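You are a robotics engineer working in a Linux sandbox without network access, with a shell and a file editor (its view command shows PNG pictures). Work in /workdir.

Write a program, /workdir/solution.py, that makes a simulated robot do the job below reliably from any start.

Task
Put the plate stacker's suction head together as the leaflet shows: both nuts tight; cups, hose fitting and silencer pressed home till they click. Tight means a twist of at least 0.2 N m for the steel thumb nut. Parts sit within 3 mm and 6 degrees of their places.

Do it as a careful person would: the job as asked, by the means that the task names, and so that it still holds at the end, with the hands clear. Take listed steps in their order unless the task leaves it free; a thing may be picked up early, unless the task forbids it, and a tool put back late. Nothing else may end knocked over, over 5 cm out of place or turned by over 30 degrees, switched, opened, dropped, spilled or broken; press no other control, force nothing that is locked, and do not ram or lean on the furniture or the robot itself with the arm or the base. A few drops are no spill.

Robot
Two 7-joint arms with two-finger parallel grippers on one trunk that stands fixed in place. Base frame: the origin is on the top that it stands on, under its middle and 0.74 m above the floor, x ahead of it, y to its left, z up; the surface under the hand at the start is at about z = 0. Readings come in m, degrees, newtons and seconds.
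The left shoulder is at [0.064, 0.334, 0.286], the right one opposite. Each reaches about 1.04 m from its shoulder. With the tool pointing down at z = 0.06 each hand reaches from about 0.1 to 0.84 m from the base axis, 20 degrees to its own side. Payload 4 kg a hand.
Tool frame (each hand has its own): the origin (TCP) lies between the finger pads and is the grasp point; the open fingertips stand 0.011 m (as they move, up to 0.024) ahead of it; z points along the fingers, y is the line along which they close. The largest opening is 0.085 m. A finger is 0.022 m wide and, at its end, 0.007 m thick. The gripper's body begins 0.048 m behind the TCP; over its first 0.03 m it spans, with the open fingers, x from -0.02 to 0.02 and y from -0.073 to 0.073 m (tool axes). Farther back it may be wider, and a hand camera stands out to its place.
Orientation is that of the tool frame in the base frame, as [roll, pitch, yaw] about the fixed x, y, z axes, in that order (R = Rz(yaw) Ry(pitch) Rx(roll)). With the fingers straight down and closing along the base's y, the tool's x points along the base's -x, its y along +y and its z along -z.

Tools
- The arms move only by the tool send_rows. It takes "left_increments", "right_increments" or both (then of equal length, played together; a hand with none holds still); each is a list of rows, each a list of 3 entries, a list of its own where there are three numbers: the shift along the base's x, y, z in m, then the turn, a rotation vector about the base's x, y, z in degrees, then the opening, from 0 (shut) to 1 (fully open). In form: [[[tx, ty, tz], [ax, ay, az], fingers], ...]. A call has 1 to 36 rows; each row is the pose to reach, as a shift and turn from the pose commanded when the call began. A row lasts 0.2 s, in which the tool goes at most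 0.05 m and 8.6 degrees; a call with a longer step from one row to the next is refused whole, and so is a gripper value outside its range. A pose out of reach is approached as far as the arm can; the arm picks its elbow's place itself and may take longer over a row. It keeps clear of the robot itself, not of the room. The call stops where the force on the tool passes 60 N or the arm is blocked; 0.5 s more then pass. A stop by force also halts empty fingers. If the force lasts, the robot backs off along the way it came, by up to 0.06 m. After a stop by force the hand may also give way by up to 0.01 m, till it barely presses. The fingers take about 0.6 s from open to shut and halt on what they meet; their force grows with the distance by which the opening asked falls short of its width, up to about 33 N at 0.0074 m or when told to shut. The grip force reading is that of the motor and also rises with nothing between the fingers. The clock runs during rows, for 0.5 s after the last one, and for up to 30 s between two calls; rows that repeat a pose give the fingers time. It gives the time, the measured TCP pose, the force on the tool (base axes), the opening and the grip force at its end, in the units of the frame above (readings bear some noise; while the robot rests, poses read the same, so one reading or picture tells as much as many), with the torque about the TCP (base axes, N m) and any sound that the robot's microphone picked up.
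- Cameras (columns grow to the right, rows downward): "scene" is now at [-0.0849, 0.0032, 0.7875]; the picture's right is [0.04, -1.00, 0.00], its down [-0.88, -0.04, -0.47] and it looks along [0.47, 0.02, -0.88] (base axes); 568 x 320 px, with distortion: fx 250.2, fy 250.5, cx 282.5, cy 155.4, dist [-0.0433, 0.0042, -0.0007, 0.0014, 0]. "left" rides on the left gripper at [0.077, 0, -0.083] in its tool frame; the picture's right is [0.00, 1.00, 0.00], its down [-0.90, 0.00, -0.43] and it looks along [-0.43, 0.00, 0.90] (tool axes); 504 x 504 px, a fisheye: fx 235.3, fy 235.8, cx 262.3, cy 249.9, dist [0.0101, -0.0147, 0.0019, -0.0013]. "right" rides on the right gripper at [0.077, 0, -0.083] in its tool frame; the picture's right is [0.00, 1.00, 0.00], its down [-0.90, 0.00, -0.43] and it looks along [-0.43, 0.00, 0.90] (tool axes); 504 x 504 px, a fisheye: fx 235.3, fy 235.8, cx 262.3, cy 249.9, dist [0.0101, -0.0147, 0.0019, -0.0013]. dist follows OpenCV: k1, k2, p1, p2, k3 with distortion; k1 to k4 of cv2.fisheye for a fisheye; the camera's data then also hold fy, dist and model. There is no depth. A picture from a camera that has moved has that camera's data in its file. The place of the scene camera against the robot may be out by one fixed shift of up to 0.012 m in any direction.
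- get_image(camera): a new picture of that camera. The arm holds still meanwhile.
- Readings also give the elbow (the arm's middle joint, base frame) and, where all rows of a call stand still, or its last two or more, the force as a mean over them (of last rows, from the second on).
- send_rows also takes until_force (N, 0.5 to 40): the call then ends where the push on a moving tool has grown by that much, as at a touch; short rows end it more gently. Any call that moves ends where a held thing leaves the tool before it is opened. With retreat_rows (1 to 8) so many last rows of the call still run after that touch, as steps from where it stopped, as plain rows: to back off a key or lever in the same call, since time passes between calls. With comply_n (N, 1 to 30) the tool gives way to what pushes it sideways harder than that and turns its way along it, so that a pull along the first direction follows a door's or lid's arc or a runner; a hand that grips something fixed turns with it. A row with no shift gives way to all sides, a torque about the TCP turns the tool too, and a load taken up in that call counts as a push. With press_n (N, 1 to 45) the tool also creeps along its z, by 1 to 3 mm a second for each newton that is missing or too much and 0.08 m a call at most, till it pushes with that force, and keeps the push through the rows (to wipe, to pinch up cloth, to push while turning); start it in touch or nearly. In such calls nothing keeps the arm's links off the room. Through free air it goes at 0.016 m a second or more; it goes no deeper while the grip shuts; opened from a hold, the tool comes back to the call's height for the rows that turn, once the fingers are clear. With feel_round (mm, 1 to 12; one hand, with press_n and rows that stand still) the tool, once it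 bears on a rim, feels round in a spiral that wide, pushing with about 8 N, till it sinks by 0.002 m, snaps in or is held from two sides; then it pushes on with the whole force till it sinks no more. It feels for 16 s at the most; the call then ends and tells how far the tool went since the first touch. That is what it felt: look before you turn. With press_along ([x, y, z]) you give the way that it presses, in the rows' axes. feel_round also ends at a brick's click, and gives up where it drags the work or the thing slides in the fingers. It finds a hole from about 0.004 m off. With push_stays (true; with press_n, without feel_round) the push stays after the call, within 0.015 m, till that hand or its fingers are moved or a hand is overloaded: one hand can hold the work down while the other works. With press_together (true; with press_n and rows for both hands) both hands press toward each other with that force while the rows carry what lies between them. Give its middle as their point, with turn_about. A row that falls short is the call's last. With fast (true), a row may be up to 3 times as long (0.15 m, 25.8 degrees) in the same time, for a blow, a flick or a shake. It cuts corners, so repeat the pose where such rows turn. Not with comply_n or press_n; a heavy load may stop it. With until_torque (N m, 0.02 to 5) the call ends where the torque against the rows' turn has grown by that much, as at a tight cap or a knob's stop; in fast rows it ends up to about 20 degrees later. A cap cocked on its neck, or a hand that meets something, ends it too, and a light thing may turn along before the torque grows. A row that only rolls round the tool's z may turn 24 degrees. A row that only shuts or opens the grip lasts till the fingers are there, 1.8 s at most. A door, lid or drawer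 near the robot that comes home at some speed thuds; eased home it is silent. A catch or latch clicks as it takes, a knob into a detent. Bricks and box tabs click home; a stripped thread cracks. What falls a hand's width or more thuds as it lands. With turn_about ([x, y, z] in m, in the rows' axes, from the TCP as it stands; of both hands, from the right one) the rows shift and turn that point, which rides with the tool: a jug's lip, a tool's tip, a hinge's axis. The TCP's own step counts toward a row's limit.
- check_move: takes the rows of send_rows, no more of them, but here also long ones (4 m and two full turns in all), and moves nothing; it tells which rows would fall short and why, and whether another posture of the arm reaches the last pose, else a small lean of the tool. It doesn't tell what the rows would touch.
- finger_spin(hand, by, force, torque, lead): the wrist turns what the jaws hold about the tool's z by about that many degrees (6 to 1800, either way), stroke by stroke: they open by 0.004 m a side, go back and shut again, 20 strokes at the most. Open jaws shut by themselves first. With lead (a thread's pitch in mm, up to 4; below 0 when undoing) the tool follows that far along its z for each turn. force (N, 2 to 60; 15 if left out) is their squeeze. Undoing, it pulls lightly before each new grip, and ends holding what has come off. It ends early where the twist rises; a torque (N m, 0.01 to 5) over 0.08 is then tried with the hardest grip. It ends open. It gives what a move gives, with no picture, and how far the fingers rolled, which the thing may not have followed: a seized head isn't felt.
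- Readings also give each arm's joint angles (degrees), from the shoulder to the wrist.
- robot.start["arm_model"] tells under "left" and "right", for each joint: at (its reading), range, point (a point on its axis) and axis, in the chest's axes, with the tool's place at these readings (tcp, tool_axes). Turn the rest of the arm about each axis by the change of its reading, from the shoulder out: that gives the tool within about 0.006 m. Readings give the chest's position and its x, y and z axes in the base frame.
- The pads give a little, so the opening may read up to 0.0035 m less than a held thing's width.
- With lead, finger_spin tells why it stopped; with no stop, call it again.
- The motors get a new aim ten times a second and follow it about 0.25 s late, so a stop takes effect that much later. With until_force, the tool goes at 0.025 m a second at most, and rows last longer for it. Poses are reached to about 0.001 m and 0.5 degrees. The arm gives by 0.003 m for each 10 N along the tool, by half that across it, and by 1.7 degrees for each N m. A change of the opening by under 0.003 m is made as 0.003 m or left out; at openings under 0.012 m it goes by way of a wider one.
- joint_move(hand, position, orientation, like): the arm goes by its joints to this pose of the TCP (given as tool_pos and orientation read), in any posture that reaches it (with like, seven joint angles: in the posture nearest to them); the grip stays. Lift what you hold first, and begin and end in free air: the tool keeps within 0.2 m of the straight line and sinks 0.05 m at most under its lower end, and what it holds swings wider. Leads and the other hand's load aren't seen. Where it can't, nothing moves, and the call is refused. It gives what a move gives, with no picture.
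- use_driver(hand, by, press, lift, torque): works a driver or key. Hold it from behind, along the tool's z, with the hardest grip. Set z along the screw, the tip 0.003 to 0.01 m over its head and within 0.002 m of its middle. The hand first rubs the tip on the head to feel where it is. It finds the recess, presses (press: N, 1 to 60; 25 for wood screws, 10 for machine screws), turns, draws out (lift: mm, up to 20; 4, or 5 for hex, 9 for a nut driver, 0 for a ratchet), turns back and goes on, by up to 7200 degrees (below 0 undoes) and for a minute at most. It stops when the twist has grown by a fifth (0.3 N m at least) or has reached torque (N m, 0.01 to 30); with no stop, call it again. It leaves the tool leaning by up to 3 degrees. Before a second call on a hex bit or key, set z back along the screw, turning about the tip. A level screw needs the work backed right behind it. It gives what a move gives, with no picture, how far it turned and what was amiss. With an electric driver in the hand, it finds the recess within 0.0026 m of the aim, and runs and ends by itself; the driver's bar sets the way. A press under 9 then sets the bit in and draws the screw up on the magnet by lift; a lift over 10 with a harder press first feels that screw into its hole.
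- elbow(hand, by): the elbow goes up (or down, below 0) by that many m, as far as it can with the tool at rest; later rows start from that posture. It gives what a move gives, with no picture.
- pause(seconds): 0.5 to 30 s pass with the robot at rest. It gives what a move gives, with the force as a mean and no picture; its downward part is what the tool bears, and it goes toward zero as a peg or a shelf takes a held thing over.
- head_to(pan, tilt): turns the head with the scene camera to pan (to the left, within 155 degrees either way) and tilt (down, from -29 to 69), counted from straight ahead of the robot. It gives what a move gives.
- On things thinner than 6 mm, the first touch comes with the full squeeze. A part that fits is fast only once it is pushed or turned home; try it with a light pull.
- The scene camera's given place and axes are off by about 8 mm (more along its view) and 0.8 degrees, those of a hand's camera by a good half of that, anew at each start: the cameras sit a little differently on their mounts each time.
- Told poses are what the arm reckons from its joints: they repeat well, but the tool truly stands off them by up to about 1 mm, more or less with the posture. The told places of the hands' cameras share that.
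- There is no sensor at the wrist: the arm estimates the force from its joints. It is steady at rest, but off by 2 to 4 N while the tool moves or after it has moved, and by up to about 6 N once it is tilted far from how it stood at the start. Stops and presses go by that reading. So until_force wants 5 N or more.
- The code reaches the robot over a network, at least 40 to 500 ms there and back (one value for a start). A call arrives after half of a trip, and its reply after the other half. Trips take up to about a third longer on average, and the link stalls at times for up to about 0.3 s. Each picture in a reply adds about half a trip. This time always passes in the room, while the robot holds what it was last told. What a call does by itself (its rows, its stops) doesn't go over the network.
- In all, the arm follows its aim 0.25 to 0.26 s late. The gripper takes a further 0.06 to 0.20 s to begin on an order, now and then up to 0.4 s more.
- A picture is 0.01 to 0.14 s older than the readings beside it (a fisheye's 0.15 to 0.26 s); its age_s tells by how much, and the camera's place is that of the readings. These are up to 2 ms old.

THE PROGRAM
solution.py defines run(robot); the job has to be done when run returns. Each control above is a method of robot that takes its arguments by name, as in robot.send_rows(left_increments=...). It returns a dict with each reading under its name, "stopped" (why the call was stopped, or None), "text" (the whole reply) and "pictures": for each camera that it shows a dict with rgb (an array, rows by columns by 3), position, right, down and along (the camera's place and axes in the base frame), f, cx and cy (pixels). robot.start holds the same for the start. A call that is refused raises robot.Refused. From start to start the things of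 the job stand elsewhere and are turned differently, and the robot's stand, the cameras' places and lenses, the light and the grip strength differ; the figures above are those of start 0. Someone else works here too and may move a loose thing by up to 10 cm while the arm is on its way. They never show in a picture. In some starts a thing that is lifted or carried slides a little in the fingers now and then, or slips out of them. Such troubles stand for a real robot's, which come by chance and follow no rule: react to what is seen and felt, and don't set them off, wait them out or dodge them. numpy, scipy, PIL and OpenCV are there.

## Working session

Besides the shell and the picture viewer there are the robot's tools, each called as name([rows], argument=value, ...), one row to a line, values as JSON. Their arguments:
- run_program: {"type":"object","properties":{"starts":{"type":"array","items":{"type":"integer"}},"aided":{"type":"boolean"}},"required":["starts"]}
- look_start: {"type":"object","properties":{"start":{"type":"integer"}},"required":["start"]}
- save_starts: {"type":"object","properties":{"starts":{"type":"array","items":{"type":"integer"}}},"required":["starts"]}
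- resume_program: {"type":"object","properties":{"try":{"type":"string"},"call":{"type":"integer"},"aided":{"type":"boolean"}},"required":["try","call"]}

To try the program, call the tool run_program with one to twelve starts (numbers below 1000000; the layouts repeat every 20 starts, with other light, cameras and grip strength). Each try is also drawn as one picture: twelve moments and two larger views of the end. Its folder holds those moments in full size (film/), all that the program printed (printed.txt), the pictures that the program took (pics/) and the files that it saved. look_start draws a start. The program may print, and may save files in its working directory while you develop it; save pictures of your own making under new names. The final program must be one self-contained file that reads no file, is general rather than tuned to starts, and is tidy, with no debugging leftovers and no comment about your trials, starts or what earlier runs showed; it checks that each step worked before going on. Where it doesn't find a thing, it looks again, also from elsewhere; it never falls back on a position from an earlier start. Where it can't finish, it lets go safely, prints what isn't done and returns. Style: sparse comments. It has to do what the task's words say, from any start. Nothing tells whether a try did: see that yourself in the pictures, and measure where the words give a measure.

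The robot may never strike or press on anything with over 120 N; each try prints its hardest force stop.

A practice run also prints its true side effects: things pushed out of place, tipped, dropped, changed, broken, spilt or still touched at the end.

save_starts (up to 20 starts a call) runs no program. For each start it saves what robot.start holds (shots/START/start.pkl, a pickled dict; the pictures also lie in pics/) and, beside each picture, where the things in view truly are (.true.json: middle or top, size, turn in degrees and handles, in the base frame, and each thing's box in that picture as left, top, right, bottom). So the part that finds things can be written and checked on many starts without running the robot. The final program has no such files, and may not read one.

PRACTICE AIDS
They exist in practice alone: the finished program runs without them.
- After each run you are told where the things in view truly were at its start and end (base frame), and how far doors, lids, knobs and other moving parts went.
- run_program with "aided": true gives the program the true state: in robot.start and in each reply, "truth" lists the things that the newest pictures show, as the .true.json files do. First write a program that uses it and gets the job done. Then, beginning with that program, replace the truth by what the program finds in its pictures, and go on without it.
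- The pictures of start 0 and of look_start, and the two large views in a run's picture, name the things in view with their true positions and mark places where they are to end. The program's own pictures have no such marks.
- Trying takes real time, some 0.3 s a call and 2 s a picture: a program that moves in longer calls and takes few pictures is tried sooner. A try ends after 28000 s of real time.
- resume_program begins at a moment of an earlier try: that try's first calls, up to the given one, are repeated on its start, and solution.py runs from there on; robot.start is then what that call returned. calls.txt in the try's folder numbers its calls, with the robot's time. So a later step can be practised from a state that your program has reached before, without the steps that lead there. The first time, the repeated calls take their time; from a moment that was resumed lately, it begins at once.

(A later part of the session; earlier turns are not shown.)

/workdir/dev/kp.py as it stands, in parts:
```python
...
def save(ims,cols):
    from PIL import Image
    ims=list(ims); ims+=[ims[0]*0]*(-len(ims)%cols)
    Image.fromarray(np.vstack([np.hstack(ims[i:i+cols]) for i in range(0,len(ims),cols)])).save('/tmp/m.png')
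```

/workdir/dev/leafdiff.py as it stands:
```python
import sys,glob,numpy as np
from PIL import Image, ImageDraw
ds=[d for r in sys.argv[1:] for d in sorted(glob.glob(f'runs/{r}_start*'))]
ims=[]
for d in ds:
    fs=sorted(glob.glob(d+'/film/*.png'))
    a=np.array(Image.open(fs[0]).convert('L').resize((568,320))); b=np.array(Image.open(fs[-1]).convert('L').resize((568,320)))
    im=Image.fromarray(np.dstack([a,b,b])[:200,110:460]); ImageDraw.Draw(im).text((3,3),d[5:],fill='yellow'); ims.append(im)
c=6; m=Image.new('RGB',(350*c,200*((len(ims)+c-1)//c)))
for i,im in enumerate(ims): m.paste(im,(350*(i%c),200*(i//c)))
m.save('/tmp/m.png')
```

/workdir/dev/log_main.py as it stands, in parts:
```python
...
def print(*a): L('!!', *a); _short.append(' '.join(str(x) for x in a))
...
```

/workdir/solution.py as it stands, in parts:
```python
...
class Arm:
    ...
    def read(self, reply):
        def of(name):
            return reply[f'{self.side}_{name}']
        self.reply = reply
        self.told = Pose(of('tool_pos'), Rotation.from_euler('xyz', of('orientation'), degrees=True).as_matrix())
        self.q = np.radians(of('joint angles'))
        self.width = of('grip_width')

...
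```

run_program(starts=[924,925,926,927,928,929,930,931,933,939,941,961])

```text
start 924: the program ran to its end; ended at 1552 s after 560 calls; force stops 0; side effects: none; picture: runs/036_start924/film.png
truly, at the start (base frame, m): guide bush middle [0.303, 0.217, 0.013], turned -135.0 degrees; plunger stem middle [0.294, 0.403, 0.039], turned -90.0 degrees; guide bush middle [0.174, 0.126, 0.016], turned -122.0 degrees; plunger stem middle [0.294, 0.361, 0.039], turned -90.0 degrees; guide bush middle [0.39, 0.161, 0.016], turned 34.0 degrees; plunger stem middle [0.294, 0.319, 0.039], turned -90.0 degrees; guide bush middle [0.39, 0.485, 0.016], turned -122.0 degrees; plunger stem middle [0.294, 0.277, 0.039], turned -90.0 degrees; dust filter middle [0.356, -0.125, 0.019], turned 102.0 degrees; keeper plate middle [0.39, 0.32, 0.015], turned -90.0 degrees; suction cup middle [0.248, -0.157, 0.031], turned -90.0 degrees; suction cup middle [0.248, -0.199, 0.031], turned -90.0 degrees; suction cup middle [0.248, -0.241, 0.031], turned -90.0 degrees; suction cup middle [0.248, -0.283, 0.031], turned -90.0 degrees; steel thumb nut middle [0.497, -0.232, 0.008], turned -168.0 degrees; steel thumb nut middle [0.184, -0.004, 0.008], turned -33.0 degrees
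truly, at the end (base frame, m): plunger stem middle [0.273, 0.024, 0.068], turned -105.0 degrees; plunger stem middle [0.273, 0.096, 0.068], turned -105.0 degrees; guide bush middle [0.273, 0.024, 0.045], turned -161.0 degrees; keeper plate middle [0.289, 0.06, 0.069], turned -90.0 degrees; suction cup middle [0.307, 0.096, 0.102], turned -45.0 degrees; suction cup middle [0.307, 0.024, 0.102], turned -45.0 degrees; suction cup middle [0.273, 0.096, 0.102], turned -135.0 degrees; suction cup middle [0.273, 0.024, 0.102], turned -105.0 degrees; steel thumb nut middle [0.29, -0.018, 0.08], turned -123.0 degrees; steel thumb nut middle [0.29, 0.138, 0.08], turned -50.0 degrees; hose fitting middle [0.29, 0.179, 0.058], turned 67.0 degrees; silencer middle [0.29, -0.059, 0.062], turned -105.0 degrees
The suction head is assembled.

start 925: the program ran to its end; ended at 1440 s after 516 calls; force stops 0; side effects: none; picture: runs/036_start925/film.png
truly, at the start (base frame, m): guide bush middle [0.189, 0.161, 0.016], turned -175.0 degrees; plunger stem middle [0.294, 0.403, 0.039], turned -90.0 degrees; guide bush middle [0.332, 0.464, 0.016], turned 125.0 degrees; plunger stem middle [0.294, 0.361, 0.039], turned -90.0 degrees; guide bush middle [0.373, 0.122, 0.016], turned -31.0 degrees; plunger stem middle [0.294, 0.319, 0.039], turned -90.0 degrees; guide bush middle [0.379, 0.191, 0.016], turned 37.0 degrees; plunger stem middle [0.294, 0.277, 0.039], turned -90.0 degrees; dust filter middle [0.482, -0.187, 0.019], turned 21.0 degrees; keeper plate middle [0.39, 0.32, 0.015], turned -90.0 degrees; suction cup middle [0.248, -0.157, 0.031], turned -90.0 degrees; suction cup middle [0.248, -0.199, 0.031], turned -90.0 degrees; suction cup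 middle [0.248, -0.241, 0.031], turned -90.0 degrees; suction cup middle [0.248, -0.283, 0.031], turned -90.0 degrees; steel thumb nut middle [0.478, 0.072, 0.008], turned -40.0 degrees; steel thumb nut middle [0.406, -0.028, 0.008], turned -64.0 degrees
truly, at the end (base frame, m): plunger stem middle [0.273, 0.023, 0.068], turned -105.0 degrees; guide bush middle [0.273, 0.024, 0.045], turned -26.0 degrees; plunger stem middle [0.273, 0.095, 0.068], turned -105.0 degrees; plunger stem middle [0.307, 0.024, 0.068], turned -60.0 degrees; keeper plate middle [0.29, 0.06, 0.069], turned -91.0 degrees; suction cup middle [0.307, 0.096, 0.102], turned -90.0 degrees; suction cup middle [0.307, 0.024, 0.102], turned -90.0 degrees; suction cup middle [0.273, 0.095, 0.102], turned -30.0 degrees; suction cup middle [0.273, 0.023, 0.102], turned -120.0 degrees; steel thumb nut middle [0.29, -0.018, 0.08], turned -68.0 degrees; steel thumb nut middle [0.29, 0.138, 0.08], turned -104.0 degrees; hose fitting middle [0.29, 0.179, 0.058], turned 68.0 degrees; silencer middle [0.29, -0.059, 0.062], turned -103.0 degrees
guide bush: it is not where it was seen
The suction head is assembled.

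start 926: the program ran to its end; ended at 1211 s after 465 calls; force stops 0; side effects: none; picture: runs/036_start926/film.png
truly, at the start (base frame, m): guide bush middle [0.283, 0.258, 0.016], turned -139.0 degrees; plunger stem middle [0.244, 0.353, 0.039], turned -90.0 degrees; guide bush middle [0.117, 0.25, 0.016], turned 117.0 degrees; plunger stem middle [0.244, 0.311, 0.039], turned -90.0 degrees; guide bush middle [0.093, 0.014, 0.016], turned 117.0 degrees; plunger stem middle [0.244, 0.269, 0.039], turned -90.0 degrees; guide bush middle [0.435, 0.202, 0.016], turned 124.0 degrees; plunger stem middle [0.244, 0.227, 0.039], turned -90.0 degrees; dust filter middle [0.358, -0.248, 0.019], turned -53.0 degrees; keeper plate middle [0.34, 0.27, 0.015], turned -90.0 degrees; suction cup middle [0.198, -0.207, 0.031], turned -90.0 degrees; suction cup middle [0.198, -0.249, 0.031], turned -90.0 degrees; suction cup middle [0.198, -0.291, 0.031], turned -90.0 degrees; suction cup middle [0.198, -0.333, 0.031], turned -90.0 degrees; steel thumb nut middle [0.147, -0.386, 0.008], turned 85.0 degrees; steel thumb nut middle [0.381, -0.079, 0.008], turned 139.0 degrees
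truly, at the end (base frame, m): keeper plate middle [0.239, 0.01, 0.069], turned -90.0 degrees; suction cup middle [0.257, 0.046, 0.102], turned -105.0 degrees; suction cup middle [0.257, -0.026, 0.102], turned -105.0 degrees; suction cup middle [0.223, 0.045, 0.102], turned -135.0 degrees; suction cup middle [0.223, -0.027, 0.102], turned -135.0 degrees; steel thumb nut middle [0.24, -0.068, 0.08], turned 162.0 degrees; steel thumb nut middle [0.24, 0.088, 0.08], turned 129.0 degrees; hose fitting middle [0.24, 0.129, 0.058], turned 67.0 degrees; silencer middle [0.24, -0.109, 0.062], turned -27.0 degrees
The suction head is assembled.

start 927: the program ran to its end; ended at 2100 s after 708 calls; force stops 0; side effects: none; picture: runs/036_start927/film.png
truly, at the start (base frame, m): guide bush middle [0.12, -0.14, 0.009], turned 109.0 degrees; plunger stem middle [0.194, 0.103, 0.039], turned -90.0 degrees; guide bush middle [-0.005, -0.084, 0.016], turned 87.0 degrees; plunger stem middle [0.194, 0.061, 0.039], turned -90.0 degrees; guide bush middle [0.141, -0.219, 0.024], turned -82.0 degrees; plunger stem middle [0.194, 0.019, 0.039], turned -90.0 degrees; guide bush middle [0.054, -0.195, 0.016], turned -111.0 degrees; plunger stem middle [0.194, -0.023, 0.039], turned -90.0 degrees; dust filter middle [0.324, -0.168, 0.019], turned 148.0 degrees; keeper plate middle [0.29, 0.02, 0.015], turned -90.0 degrees; suction cup middle [0.166, -0.455, 0.031], turned -92.0 degrees; suction cup middle [0.148, -0.499, 0.031], turned -90.0 degrees; suction cup middle [0.148, -0.541, 0.031], turned -90.0 degrees; suction cup middle [0.162, -0.586, 0.031], turned -86.0 degrees; steel thumb nut middle [-0.009, -0.229, 0.008], turned 27.0 degrees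; steel thumb nut middle [0.059, -0.588, 0.008], turned -114.0 degrees
truly, at the end (base frame, m): guide bush middle [0.207, -0.276, 0.045], turned 173.0 degrees; guide bush middle [0.207, -0.204, 0.045], turned -37.0 degrees; plunger stem middle [0.207, -0.277, 0.068], turned -151.0 degrees; plunger stem middle [0.207, -0.204, 0.068], turned -135.0 degrees; keeper plate middle [0.189, -0.241, 0.069], turned -90.0 degrees; suction cup middle [0.207, -0.204, 0.102], turned 163.0 degrees; suction cup middle [0.207, -0.277, 0.102], turned 90.0 degrees; suction cup middle [0.173, -0.205, 0.102], turned -15.0 degrees; suction cup middle [0.173, -0.276, 0.102], turned 152.0 degrees; steel thumb nut middle [0.19, -0.162, 0.08], turned 25.0 degrees; steel thumb nut middle [0.19, -0.318, 0.08], turned 73.0 degrees; hose fitting middle [0.19, -0.121, 0.058], turned 83.0 degrees; silencer middle [0.19, -0.359, 0.062], turned -30.0 degrees; red bus bar middle [0.11, 0.78, 0.008], turned -90.0 degrees
thumb nut: it slipped out of the fingers
The suction head is assembled.

start 928: the program ran to its end; ended at 1604 s after 604 calls; force stops 0; side effects: none; picture: runs/036_start928/film.png
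truly, at the start (base frame, m): guide bush middle [0.039, 0.211, 0.016], turned 52.0 degrees; plunger stem middle [0.244, 0.353, 0.039], turned -90.0 degrees; guide bush middle [0.371, 0.088, 0.016], turned 144.0 degrees; plunger stem middle [0.244, 0.311, 0.039], turned -90.0 degrees; guide bush middle [0.13, 0.043, 0.016], turned 36.0 degrees; plunger stem middle [0.244, 0.269, 0.039], turned -90.0 degrees; guide bush middle [0.32, 0.058, 0.016], turned -145.0 degrees; plunger stem middle [0.244, 0.227, 0.039], turned -90.0 degrees; dust filter middle [0.331, -0.102, 0.019], turned 153.0 degrees; keeper plate middle [0.34, 0.27, 0.015], turned -90.0 degrees; suction cup middle [0.198, -0.207, 0.031], turned -90.0 degrees; suction cup middle [0.198, -0.249, 0.031], turned -90.0 degrees; suction cup middle [0.198, -0.291, 0.031], turned -90.0 degrees; suction cup middle [0.198, -0.333, 0.031], turned -90.0 degrees; steel thumb nut middle [0.479, -0.347, 0.008], turned -76.0 degrees; steel thumb nut middle [0.317, -0.266, 0.008], turned -156.0 degrees
truly, at the end (base frame, m): plunger stem middle [0.223, -0.026, 0.068], turned -30.0 degrees; guide bush middle [0.257, -0.026, 0.045], turned -9.0 degrees; plunger stem middle [0.257, -0.026, 0.068], turned -149.0 degrees; guide bush middle [0.257, 0.046, 0.045], turned -115.0 degrees; plunger stem middle [0.257, 0.046, 0.068], turned -120.0 degrees; keeper plate middle [0.239, 0.011, 0.069], turned -90.0 degrees; suction cup middle [0.257, 0.046, 0.102], turned -75.0 degrees; suction cup middle [0.257, -0.026, 0.102], turned -75.0 degrees; suction cup middle [0.223, 0.046, 0.102], turned -135.0 degrees; suction cup middle [0.223, -0.026, 0.102], turned -134.0 degrees; steel thumb nut middle [0.24, -0.068, 0.08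], turned -66.0 degrees; steel thumb nut middle [0.24, 0.088, 0.08], turned 72.0 degrees; hose fitting middle [0.24, 0.129, 0.058], turned -157.0 degrees; silencer middle [0.24, -0.109, 0.062], turned -29.0 degrees
guide bush: it slipped out of the fingers
thumb nut: it slipped out of the fingers
thumb nut: it slipped out of the fingers
hose fitting: it is not where it was seen
The suction head is assembled.

start 929: the program ran to its end; ended at 1353 s after 495 calls; force stops 0; side effects: none; picture: runs/036_start929/film.png
truly, at the start (base frame, m): guide bush middle [0.14, -0.097, 0.016], turned 139.0 degrees; plunger stem middle [0.294, 0.153, 0.039], turned -90.0 degrees; guide bush middle [0.457, -0.05, 0.016], turned -79.0 degrees; plunger stem middle [0.294, 0.111, 0.039], turned -90.0 degrees; guide bush middle [0.181, 0.022, 0.016], turned -90.0 degrees; plunger stem middle [0.294, 0.069, 0.039], turned -90.0 degrees; guide bush middle [0.135, 0.093, 0.016], turned -84.0 degrees; plunger stem middle [0.294, 0.027, 0.039], turned -90.0 degrees; dust filter middle [0.331, -0.598, 0.019], turned -136.0 degrees; keeper plate middle [0.39, 0.07, 0.015], turned -90.0 degrees; suction cup middle [0.248, -0.407, 0.031], turned -90.0 degrees; suction cup middle [0.248, -0.449, 0.031], turned -90.0 degrees; suction cup middle [0.248, -0.491, 0.031], turned -90.0 degrees; suction cup middle [0.248, -0.533, 0.031], turned -90.0 degrees; steel thumb nut middle [0.447, -0.502, 0.008], turned -111.0 degrees; steel thumb nut middle [0.407, -0.343, 0.008], turned 25.0 degrees
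truly, at the end (base frame, m): guide bush middle [0.306, -0.154, 0.045], turned 84.0 degrees; guide bush middle [0.307, -0.226, 0.045], turned -67.0 degrees; plunger stem middle [0.273, -0.155, 0.068], turned -150.0 degrees; plunger stem middle [0.308, -0.226, 0.068], turned -150.0 degrees; plunger stem middle [0.307, -0.154, 0.068], turned -120.0 degrees; keeper plate middle [0.29, -0.19, 0.069], turned -90.0 degrees; suction cup middle [0.307, -0.154, 0.102], turned 15.0 degrees; suction cup middle [0.308, -0.226, 0.102], turned -1.0 degrees; suction cup middle [0.273, -0.155, 0.102], turned 45.0 degrees; suction cup middle [0.273, -0.226, 0.102], turned 15.0 degrees; steel thumb nut middle [0.29, -0.268, 0.08], turned -138.0 degrees; steel thumb nut middle [0.29, -0.112, 0.08], turned 88.0 degrees; hose fitting middle [0.29, -0.071, 0.058], turned 68.0 degrees; silencer middle [0.29, -0.309, 0.062], turned -31.0 degrees
The suction head is assembled.

start 930: the program ran to its end; ended at 1487 s after 577 calls; force stops 0; side effects: none; picture: runs/036_start930/film.png
truly, at the start (base frame, m): guide bush middle [0.038, 0.249, 0.016], turned -35.0 degrees; plunger stem middle [0.244, 0.253, 0.039], turned -90.0 degrees; guide bush middle [0.35, -0.007, 0.016], turned -96.0 degrees; plunger stem middle [0.244, 0.211, 0.039], turned -90.0 degrees; guide bush middle [0.433, 0.01, 0.016], turned -39.0 degrees; plunger stem middle [0.244, 0.169, 0.039], turned -90.0 degrees; guide bush middle [0.347, -0.059, 0.016], turned 100.0 degrees; plunger stem middle [0.244, 0.127, 0.039], turned -90.0 degrees; dust filter middle [0.435, -0.233, 0.019], turned -154.0 degrees; keeper plate middle [0.34, 0.17, 0.015], turned -90.0 degrees; suction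 cup middle [0.198, -0.307, 0.031], turned -90.0 degrees; suction cup middle [0.198, -0.349, 0.031], turned -90.0 degrees; suction cup middle [0.198, -0.391, 0.031], turned -90.0 degrees; suction cup middle [0.198, -0.433, 0.031], turned -90.0 degrees; steel thumb nut middle [0.103, -0.247, 0.008], turned -8.0 degrees; steel thumb nut middle [0.367, -0.12, 0.008], turned -133.0 degrees
truly, at the end (base frame, m): plunger stem middle [0.223, -0.127, 0.068], turned 180.0 degrees; guide bush middle [0.257, -0.126, 0.045], turned -112.0 degrees; plunger stem middle [0.257, -0.127, 0.068], turned -150.0 degrees; guide bush middle [0.257, -0.054, 0.045], turned 84.0 degrees; plunger stem middle [0.257, -0.055, 0.068], turned -118.0 degrees; keeper plate middle [0.24, -0.091, 0.069], turned -90.0 degrees; suction cup middle [0.257, -0.055, 0.102], turned -55.0 degrees; suction cup middle [0.257, -0.127, 0.102], turned -59.0 degrees; suction cup middle [0.224, -0.054, 0.102], turned -120.0 degrees; suction cup middle [0.223, -0.127, 0.102], turned -120.0 degrees; steel thumb nut middle [0.24, -0.168, 0.08], turned -47.0 degrees; steel thumb nut middle [0.24, -0.012, 0.08], turned 148.0 degrees; hose fitting middle [0.24, 0.029, 0.058], turned 67.0 degrees; silencer middle [0.24, -0.209, 0.062], turned -43.0 degrees; small positive plate middle [0.255, 0.878, 0.058], turned 90.0 degrees; small positive plate middle [0.255, 0.914, 0.058], turned -90.0 degrees
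thumb nut: it slipped out of the fingers
The suction head is assembled.

start 931: the program ran to its end; ended at 1409 s after 480 calls; force stops 0; side effects: none; picture: runs/036_start931/film.png
truly, at the start (base frame, m): guide bush middle [0.058, 0.255, 0.016], turned 179.0 degrees; plunger stem middle [0.244, 0.353, 0.039], turned -90.0 degrees; guide bush middle [0.308, 0.05, 0.009], turned -88.0 degrees; plunger stem middle [0.244, 0.311, 0.039], turned -90.0 degrees; guide bush middle [0.143, 0.12, 0.016], turned -44.0 degrees; plunger stem middle [0.244, 0.269, 0.039], turned -90.0 degrees; guide bush middle [0.42, 0.114, 0.016], turned -135.0 degrees; plunger stem middle [0.244, 0.227, 0.039], turned -90.0 degrees; dust filter middle [0.049, -0.245, 0.019], turned -127.0 degrees; keeper plate middle [0.34, 0.27, 0.015], turned -90.0 degrees; suction cup middle [0.198, -0.207, 0.031], turned -90.0 degrees; suction cup middle [0.198, -0.249, 0.031], turned -90.0 degrees; suction cup middle [0.198, -0.291, 0.031], turned -90.0 degrees; suction cup middle [0.198, -0.333, 0.031], turned -90.0 degrees; steel thumb nut middle [0.392, -0.012, 0.008], turned 166.0 degrees; steel thumb nut middle [0.403, -0.338, 0.008], turned -130.0 degrees
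truly, at the end (base frame, m): guide bush middle [0.257, 0.046, 0.045], turned 37.0 degrees; plunger stem middle [0.257, 0.046, 0.068], turned -75.0 degrees; keeper plate middle [0.24, 0.01, 0.069], turned -91.0 degrees; suction cup middle [0.257, 0.046, 0.102], turned -105.0 degrees; suction cup middle [0.257, -0.026, 0.102], turned -105.0 degrees; suction cup middle [0.223, 0.045, 0.102], turned -30.0 degrees; suction cup middle [0.223, -0.027, 0.102], turned -75.0 degrees; steel thumb nut middle [0.24, 0.088, 0.08], turned 155.0 degrees; steel thumb nut middle [0.24, -0.068, 0.08], turned -49.0 degrees; hose fitting middle [0.24, 0.129, 0.058], turned 52.0 degrees; silencer middle [0.24, -0.109, 0.062], turned -44.0 degrees
The suction head is assembled.

start 933: the program ran to its end; ended at 1745 s after 520 calls; force stops 0; side effects: none; picture: runs/036_start933/film.png
truly, at the start (base frame, m): guide bush middle [0.486, 0.179, 0.016], turned -75.0 degrees; plunger stem middle [0.294, 0.303, 0.039], turned -90.0 degrees; guide bush middle [0.411, -0.094, 0.016], turned -79.0 degrees; plunger stem middle [0.294, 0.261, 0.039], turned -90.0 degrees; guide bush middle [0.321, 0.376, 0.016], turned 103.0 degrees; plunger stem middle [0.294, 0.219, 0.039], turned -90.0 degrees; guide bush middle [0.133, 0.258, 0.016], turned -148.0 degrees; plunger stem middle [0.294, 0.177, 0.039], turned -90.0 degrees; dust filter middle [0.333, -0.5, 0.019], turned 23.0 degrees; keeper plate middle [0.39, 0.22, 0.015], turned -90.0 degrees; suction cup middle [0.248, -0.257, 0.031], turned -90.0 degrees; suction cup middle [0.248, -0.299, 0.031], turned -90.0 degrees; suction cup middle [0.248, -0.341, 0.031], turned -90.0 degrees; suction cup middle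 [0.248, -0.383, 0.031], turned -90.0 degrees; steel thumb nut middle [0.195, -0.167, 0.008], turned -33.0 degrees; steel thumb nut middle [0.384, -0.221, 0.008], turned -112.0 degrees
truly, at the end (base frame, m): plunger stem middle [0.307, -0.076, 0.068], turned -161.0 degrees; keeper plate middle [0.29, -0.041, 0.069], turned -90.0 degrees; suction cup middle [0.307, -0.004, 0.102], turned -30.0 degrees; suction cup middle [0.307, -0.076, 0.102], turned -45.0 degrees; suction cup middle [0.273, -0.004, 0.102], turned -135.0 degrees; suction cup middle [0.273, -0.077, 0.102], turned -90.0 degrees; steel thumb nut middle [0.29, 0.038, 0.08], turned -62.0 degrees; steel thumb nut middle [0.29, -0.118, 0.08], turned -171.0 degrees; hose fitting middle [0.29, 0.079, 0.058], turned 52.0 degrees; silencer middle [0.29, -0.159, 0.062], turned -120.0 degrees
The suction head is assembled.

start 939: the program ran to its end; ended at 1502 s after 555 calls; force stops 0; side effects: none; picture: runs/036_start939/film.png
truly, at the start (base frame, m): guide bush middle [0.306, -0.093, 0.024], turned 84.0 degrees; plunger stem middle [0.294, 0.103, 0.039], turned -90.0 degrees; guide bush middle [0.102, -0.158, 0.016], turned 100.0 degrees; plunger stem middle [0.294, 0.061, 0.039], turned -90.0 degrees; guide bush middle [0.104, 0.093, 0.016], turned -83.0 degrees; plunger stem middle [0.294, 0.019, 0.039], turned -90.0 degrees; guide bush middle [0.176, -0.089, 0.016], turned 0.0 degrees; plunger stem middle [0.294, -0.023, 0.039], turned -90.0 degrees; dust filter middle [0.194, -0.704, 0.019], turned 109.0 degrees; keeper plate middle [0.39, 0.02, 0.015], turned -90.0 degrees; suction cup middle [0.248, -0.457, 0.031], turned -90.0 degrees; suction cup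 middle [0.248, -0.499, 0.031], turned -90.0 degrees; suction cup middle [0.248, -0.541, 0.031], turned -90.0 degrees; suction cup middle [0.248, -0.583, 0.031], turned -90.0 degrees; steel thumb nut middle [0.19, -0.37, 0.008], turned 20.0 degrees; steel thumb nut middle [0.177, -0.61, 0.008], turned 153.0 degrees
truly, at the end (base frame, m): plunger stem middle [0.307, -0.276, 0.068], turned -165.0 degrees; guide bush middle [0.307, -0.276, 0.045], turned -43.0 degrees; keeper plate middle [0.29, -0.24, 0.069], turned -90.0 degrees; suction cup middle [0.307, -0.276, 0.102], turned -45.0 degrees; suction cup middle [0.307, -0.204, 0.102], turned 15.0 degrees; suction cup middle [0.272, -0.204, 0.102], turned 15.0 degrees; suction cup middle [0.273, -0.276, 0.102], turned -15.0 degrees; steel thumb nut middle [0.29, -0.162, 0.08], turned -23.0 degrees; steel thumb nut middle [0.29, -0.318, 0.08], turned 147.0 degrees; hose fitting middle [0.29, -0.121, 0.058], turned 68.0 degrees; silencer middle [0.29, -0.359, 0.062], turned 179.0 degrees; small positive plate middle [0.305, 0.728, 0.058], turned 90.0 degrees; red bus bar middle [0.21, 0.78, 0.008], turned -90.0 degrees
silencer: it is not where it was seen
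The suction head is assembled.

start 941: the program ran to its end; ended at 1605 s after 600 calls; force stops 0; side effects: none; picture: runs/036_start941/film.png
truly, at the start (base frame, m): guide bush middle [0.112, 0.015, 0.016], turned -148.0 degrees; plunger stem middle [0.294, 0.103, 0.039], turned -90.0 degrees; guide bush middle [0.166, -0.242, 0.016], turned 144.0 degrees; plunger stem middle [0.294, 0.061, 0.039], turned -90.0 degrees; guide bush middle [0.248, 0.175, 0.016], turned -37.0 degrees; plunger stem middle [0.294, 0.019, 0.039], turned -90.0 degrees; guide bush middle [0.387, -0.179, 0.016], turned -23.0 degrees; plunger stem middle [0.294, -0.023, 0.039], turned -90.0 degrees; dust filter middle [0.472, -0.493, 0.019], turned -94.0 degrees; keeper plate middle [0.39, 0.02, 0.015], turned -90.0 degrees; suction cup middle [0.26, -0.455, 0.031], turned -96.0 degrees; suction cup middle [0.248, -0.499, 0.031], turned -90.0 degrees; suction cup middle [0.248, -0.541, 0.031], turned -90.0 degrees; suction cup middle [0.248, -0.583, 0.031], turned -90.0 degrees; steel thumb nut middle [0.484, -0.419, 0.008], turned -74.0 degrees; steel thumb nut middle [0.277, -0.666, 0.008], turned 83.0 degrees
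truly, at the end (base frame, m): guide bush middle [0.273, -0.204, 0.045], turned 174.0 degrees; plunger stem middle [0.273, -0.277, 0.068], turned 179.0 degrees; plunger stem middle [0.273, -0.204, 0.068], turned -151.0 degrees; guide bush middle [0.272, -0.277, 0.045], turned -112.0 degrees; plunger stem middle [0.307, -0.276, 0.068], turned -165.0 degrees; plunger stem middle [0.308, -0.204, 0.068], turned -135.0 degrees; keeper plate middle [0.289, -0.241, 0.069], turned -90.0 degrees; suction cup middle [0.308, -0.204, 0.102], turned 26.0 degrees; suction cup middle [0.307, -0.276, 0.102], turned -75.0 degrees; suction cup middle [0.273, -0.204, 0.102], turned 15.0 degrees; suction cup middle [0.273, -0.277, 0.102], turned -15.0 degrees; steel thumb nut middle [0.29, -0.162, 0.08], turned 10.0 degrees; steel thumb nut middle [0.29, -0.318, 0.08], turned 58.0 degrees; hose fitting middle [0.29, -0.121, 0.058], turned -68.0 degrees; silencer middle [0.29, -0.359, 0.062], turned -49.0 degrees; small positive plate middle [0.305, 0.728, 0.058], turned 90.0 degrees
thumb nut: the fingers did not close on it
The suction head is assembled.

start 961: the program ran to its end; ended at 1471 s after 550 calls; force stops 0; side effects: none; picture: runs/036_start961/film.png
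truly, at the start (base frame, m): guide bush middle [0.112, 0.015, 0.016], turned -148.0 degrees; plunger stem middle [0.294, 0.103, 0.039], turned -90.0 degrees; guide bush middle [0.166, -0.242, 0.016], turned 144.0 degrees; plunger stem middle [0.294, 0.061, 0.039], turned -90.0 degrees; guide bush middle [0.248, 0.175, 0.016], turned -37.0 degrees; plunger stem middle [0.294, 0.019, 0.039], turned -90.0 degrees; guide bush middle [0.387, -0.179, 0.016], turned -23.0 degrees; plunger stem middle [0.294, -0.023, 0.039], turned -90.0 degrees; dust filter middle [0.471, -0.493, 0.019], turned -94.0 degrees; keeper plate middle [0.39, 0.02, 0.015], turned -90.0 degrees; suction cup middle [0.26, -0.455, 0.031], turned -96.0 degrees; suction cup middle [0.248, -0.499, 0.031], turned -90.0 degrees; suction cup middle [0.248, -0.541, 0.031], turned -90.0 degrees; suction cup middle [0.248, -0.583, 0.031], turned -90.0 degrees; steel thumb nut middle [0.484, -0.419, 0.008], turned -74.0 degrees; steel thumb nut middle [0.276, -0.666, 0.008], turned 83.0 degrees
truly, at the end (base frame, m): guide bush middle [0.272, -0.205, 0.045], turned -164.0 degrees; plunger stem middle [0.273, -0.276, 0.068], turned 180.0 degrees; plunger stem middle [0.272, -0.204, 0.068], turned -150.0 degrees; guide bush middle [0.273, -0.276, 0.045], turned -157.0 degrees; plunger stem middle [0.308, -0.276, 0.068], turned -165.0 degrees; plunger stem middle [0.307, -0.203, 0.068], turned -135.0 degrees; keeper plate middle [0.289, -0.241, 0.069], turned -90.0 degrees; suction cup middle [0.307, -0.203, 0.102], turned -155.0 degrees; suction cup middle [0.308, -0.276, 0.102], turned 15.0 degrees; suction cup middle [0.272, -0.204, 0.102], turned -15.0 degrees; suction cup middle [0.273, -0.276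, 0.102], turned 30.0 degrees; steel thumb nut middle [0.29, -0.162, 0.08], turned -102.0 degrees; steel thumb nut middle [0.29, -0.318, 0.08], turned 117.0 degrees; hose fitting middle [0.29, -0.121, 0.058], turned -67.0 degrees; silencer middle [0.29, -0.359, 0.062], turned -60.0 degrees
The suction head is assembled.
```

```bash
cd /workdir && python dev/leafdiff.py 036 && python - <<'EOF'
from PIL import Image, ImageDraw
import glob
ds=sorted(glob.glob('runs/036_start*'))
m=Image.new('RGB',(4*504,3*504))
for i,d in enumerate(ds):
    fs=sorted(glob.glob(d+'/pics/*.png'),key=lambda f:int(f.split('/')[-1].split('_')[0]))
    im=Image.open(fs[-1]).convert('RGB').rotate(180); ImageDraw.Draw(im).text((3,3),d[5:],fill='yellow'); m.paste(im,(504*(i%4),504*(i//4)))
m.save('/tmp/m2.png')
EOF
python - <<'EOF'
import ast,re,collections
src=open('/workdir/solution.py').read(); tree=ast.parse(src)
names=collections.Counter(re.findall(r'[A-Za-z_]\w*',src))
defs=set()
for n in ast.walk(tree):
    if isinstance(n,(ast.FunctionDef,ast.ClassDef)): defs.add(n.name); defs|={a.arg for a in getattr(getattr(n,'args',None),'args',[])}
    if isinstance(n,ast.Name) and isinstance(n.ctx,ast.Store): defs.add(n.id)
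    if isinstance(n,ast.Attribute) and isinstance(n.ctx,ast.Store): defs.add(n.attr)
    if isinstance(n,(ast.Import,ast.ImportFrom)): defs|={a.asname or a.name for a in n.names}
print('used once:',[d for d in defs if names[d]<2])
print([l for l in src.splitlines() if l.strip().startswith('#')])
EOF
```

```text
used once: ['__call__', '__mul__']
['# ---------------------------------------------------------------- kinematics', '# ---------------------------------------------------------------- shapes of the robot and the station', '# The station in its own frame: the origin is on the table under the middle of the manifold bar.', '# ---------------------------------------------------------------- pictures', '# ---------------------------------------------------------------- finding the station', '# ---------------------------------------------------------------- the parts', '# ---------------------------------------------------------------- finding parts', '# Per skin: weight, mean and spread of log brightness, log red/green and log blue/green, all relative to the table.', '# ---------------------------------------------------------------- one arm', '# ---------------------------------------------------------------- moving about the station', '# ---------------------------------------------------------------- choosing how to take a part and set it down', '# ---------------------------------------------------------------- the steps of the leaflet']
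```

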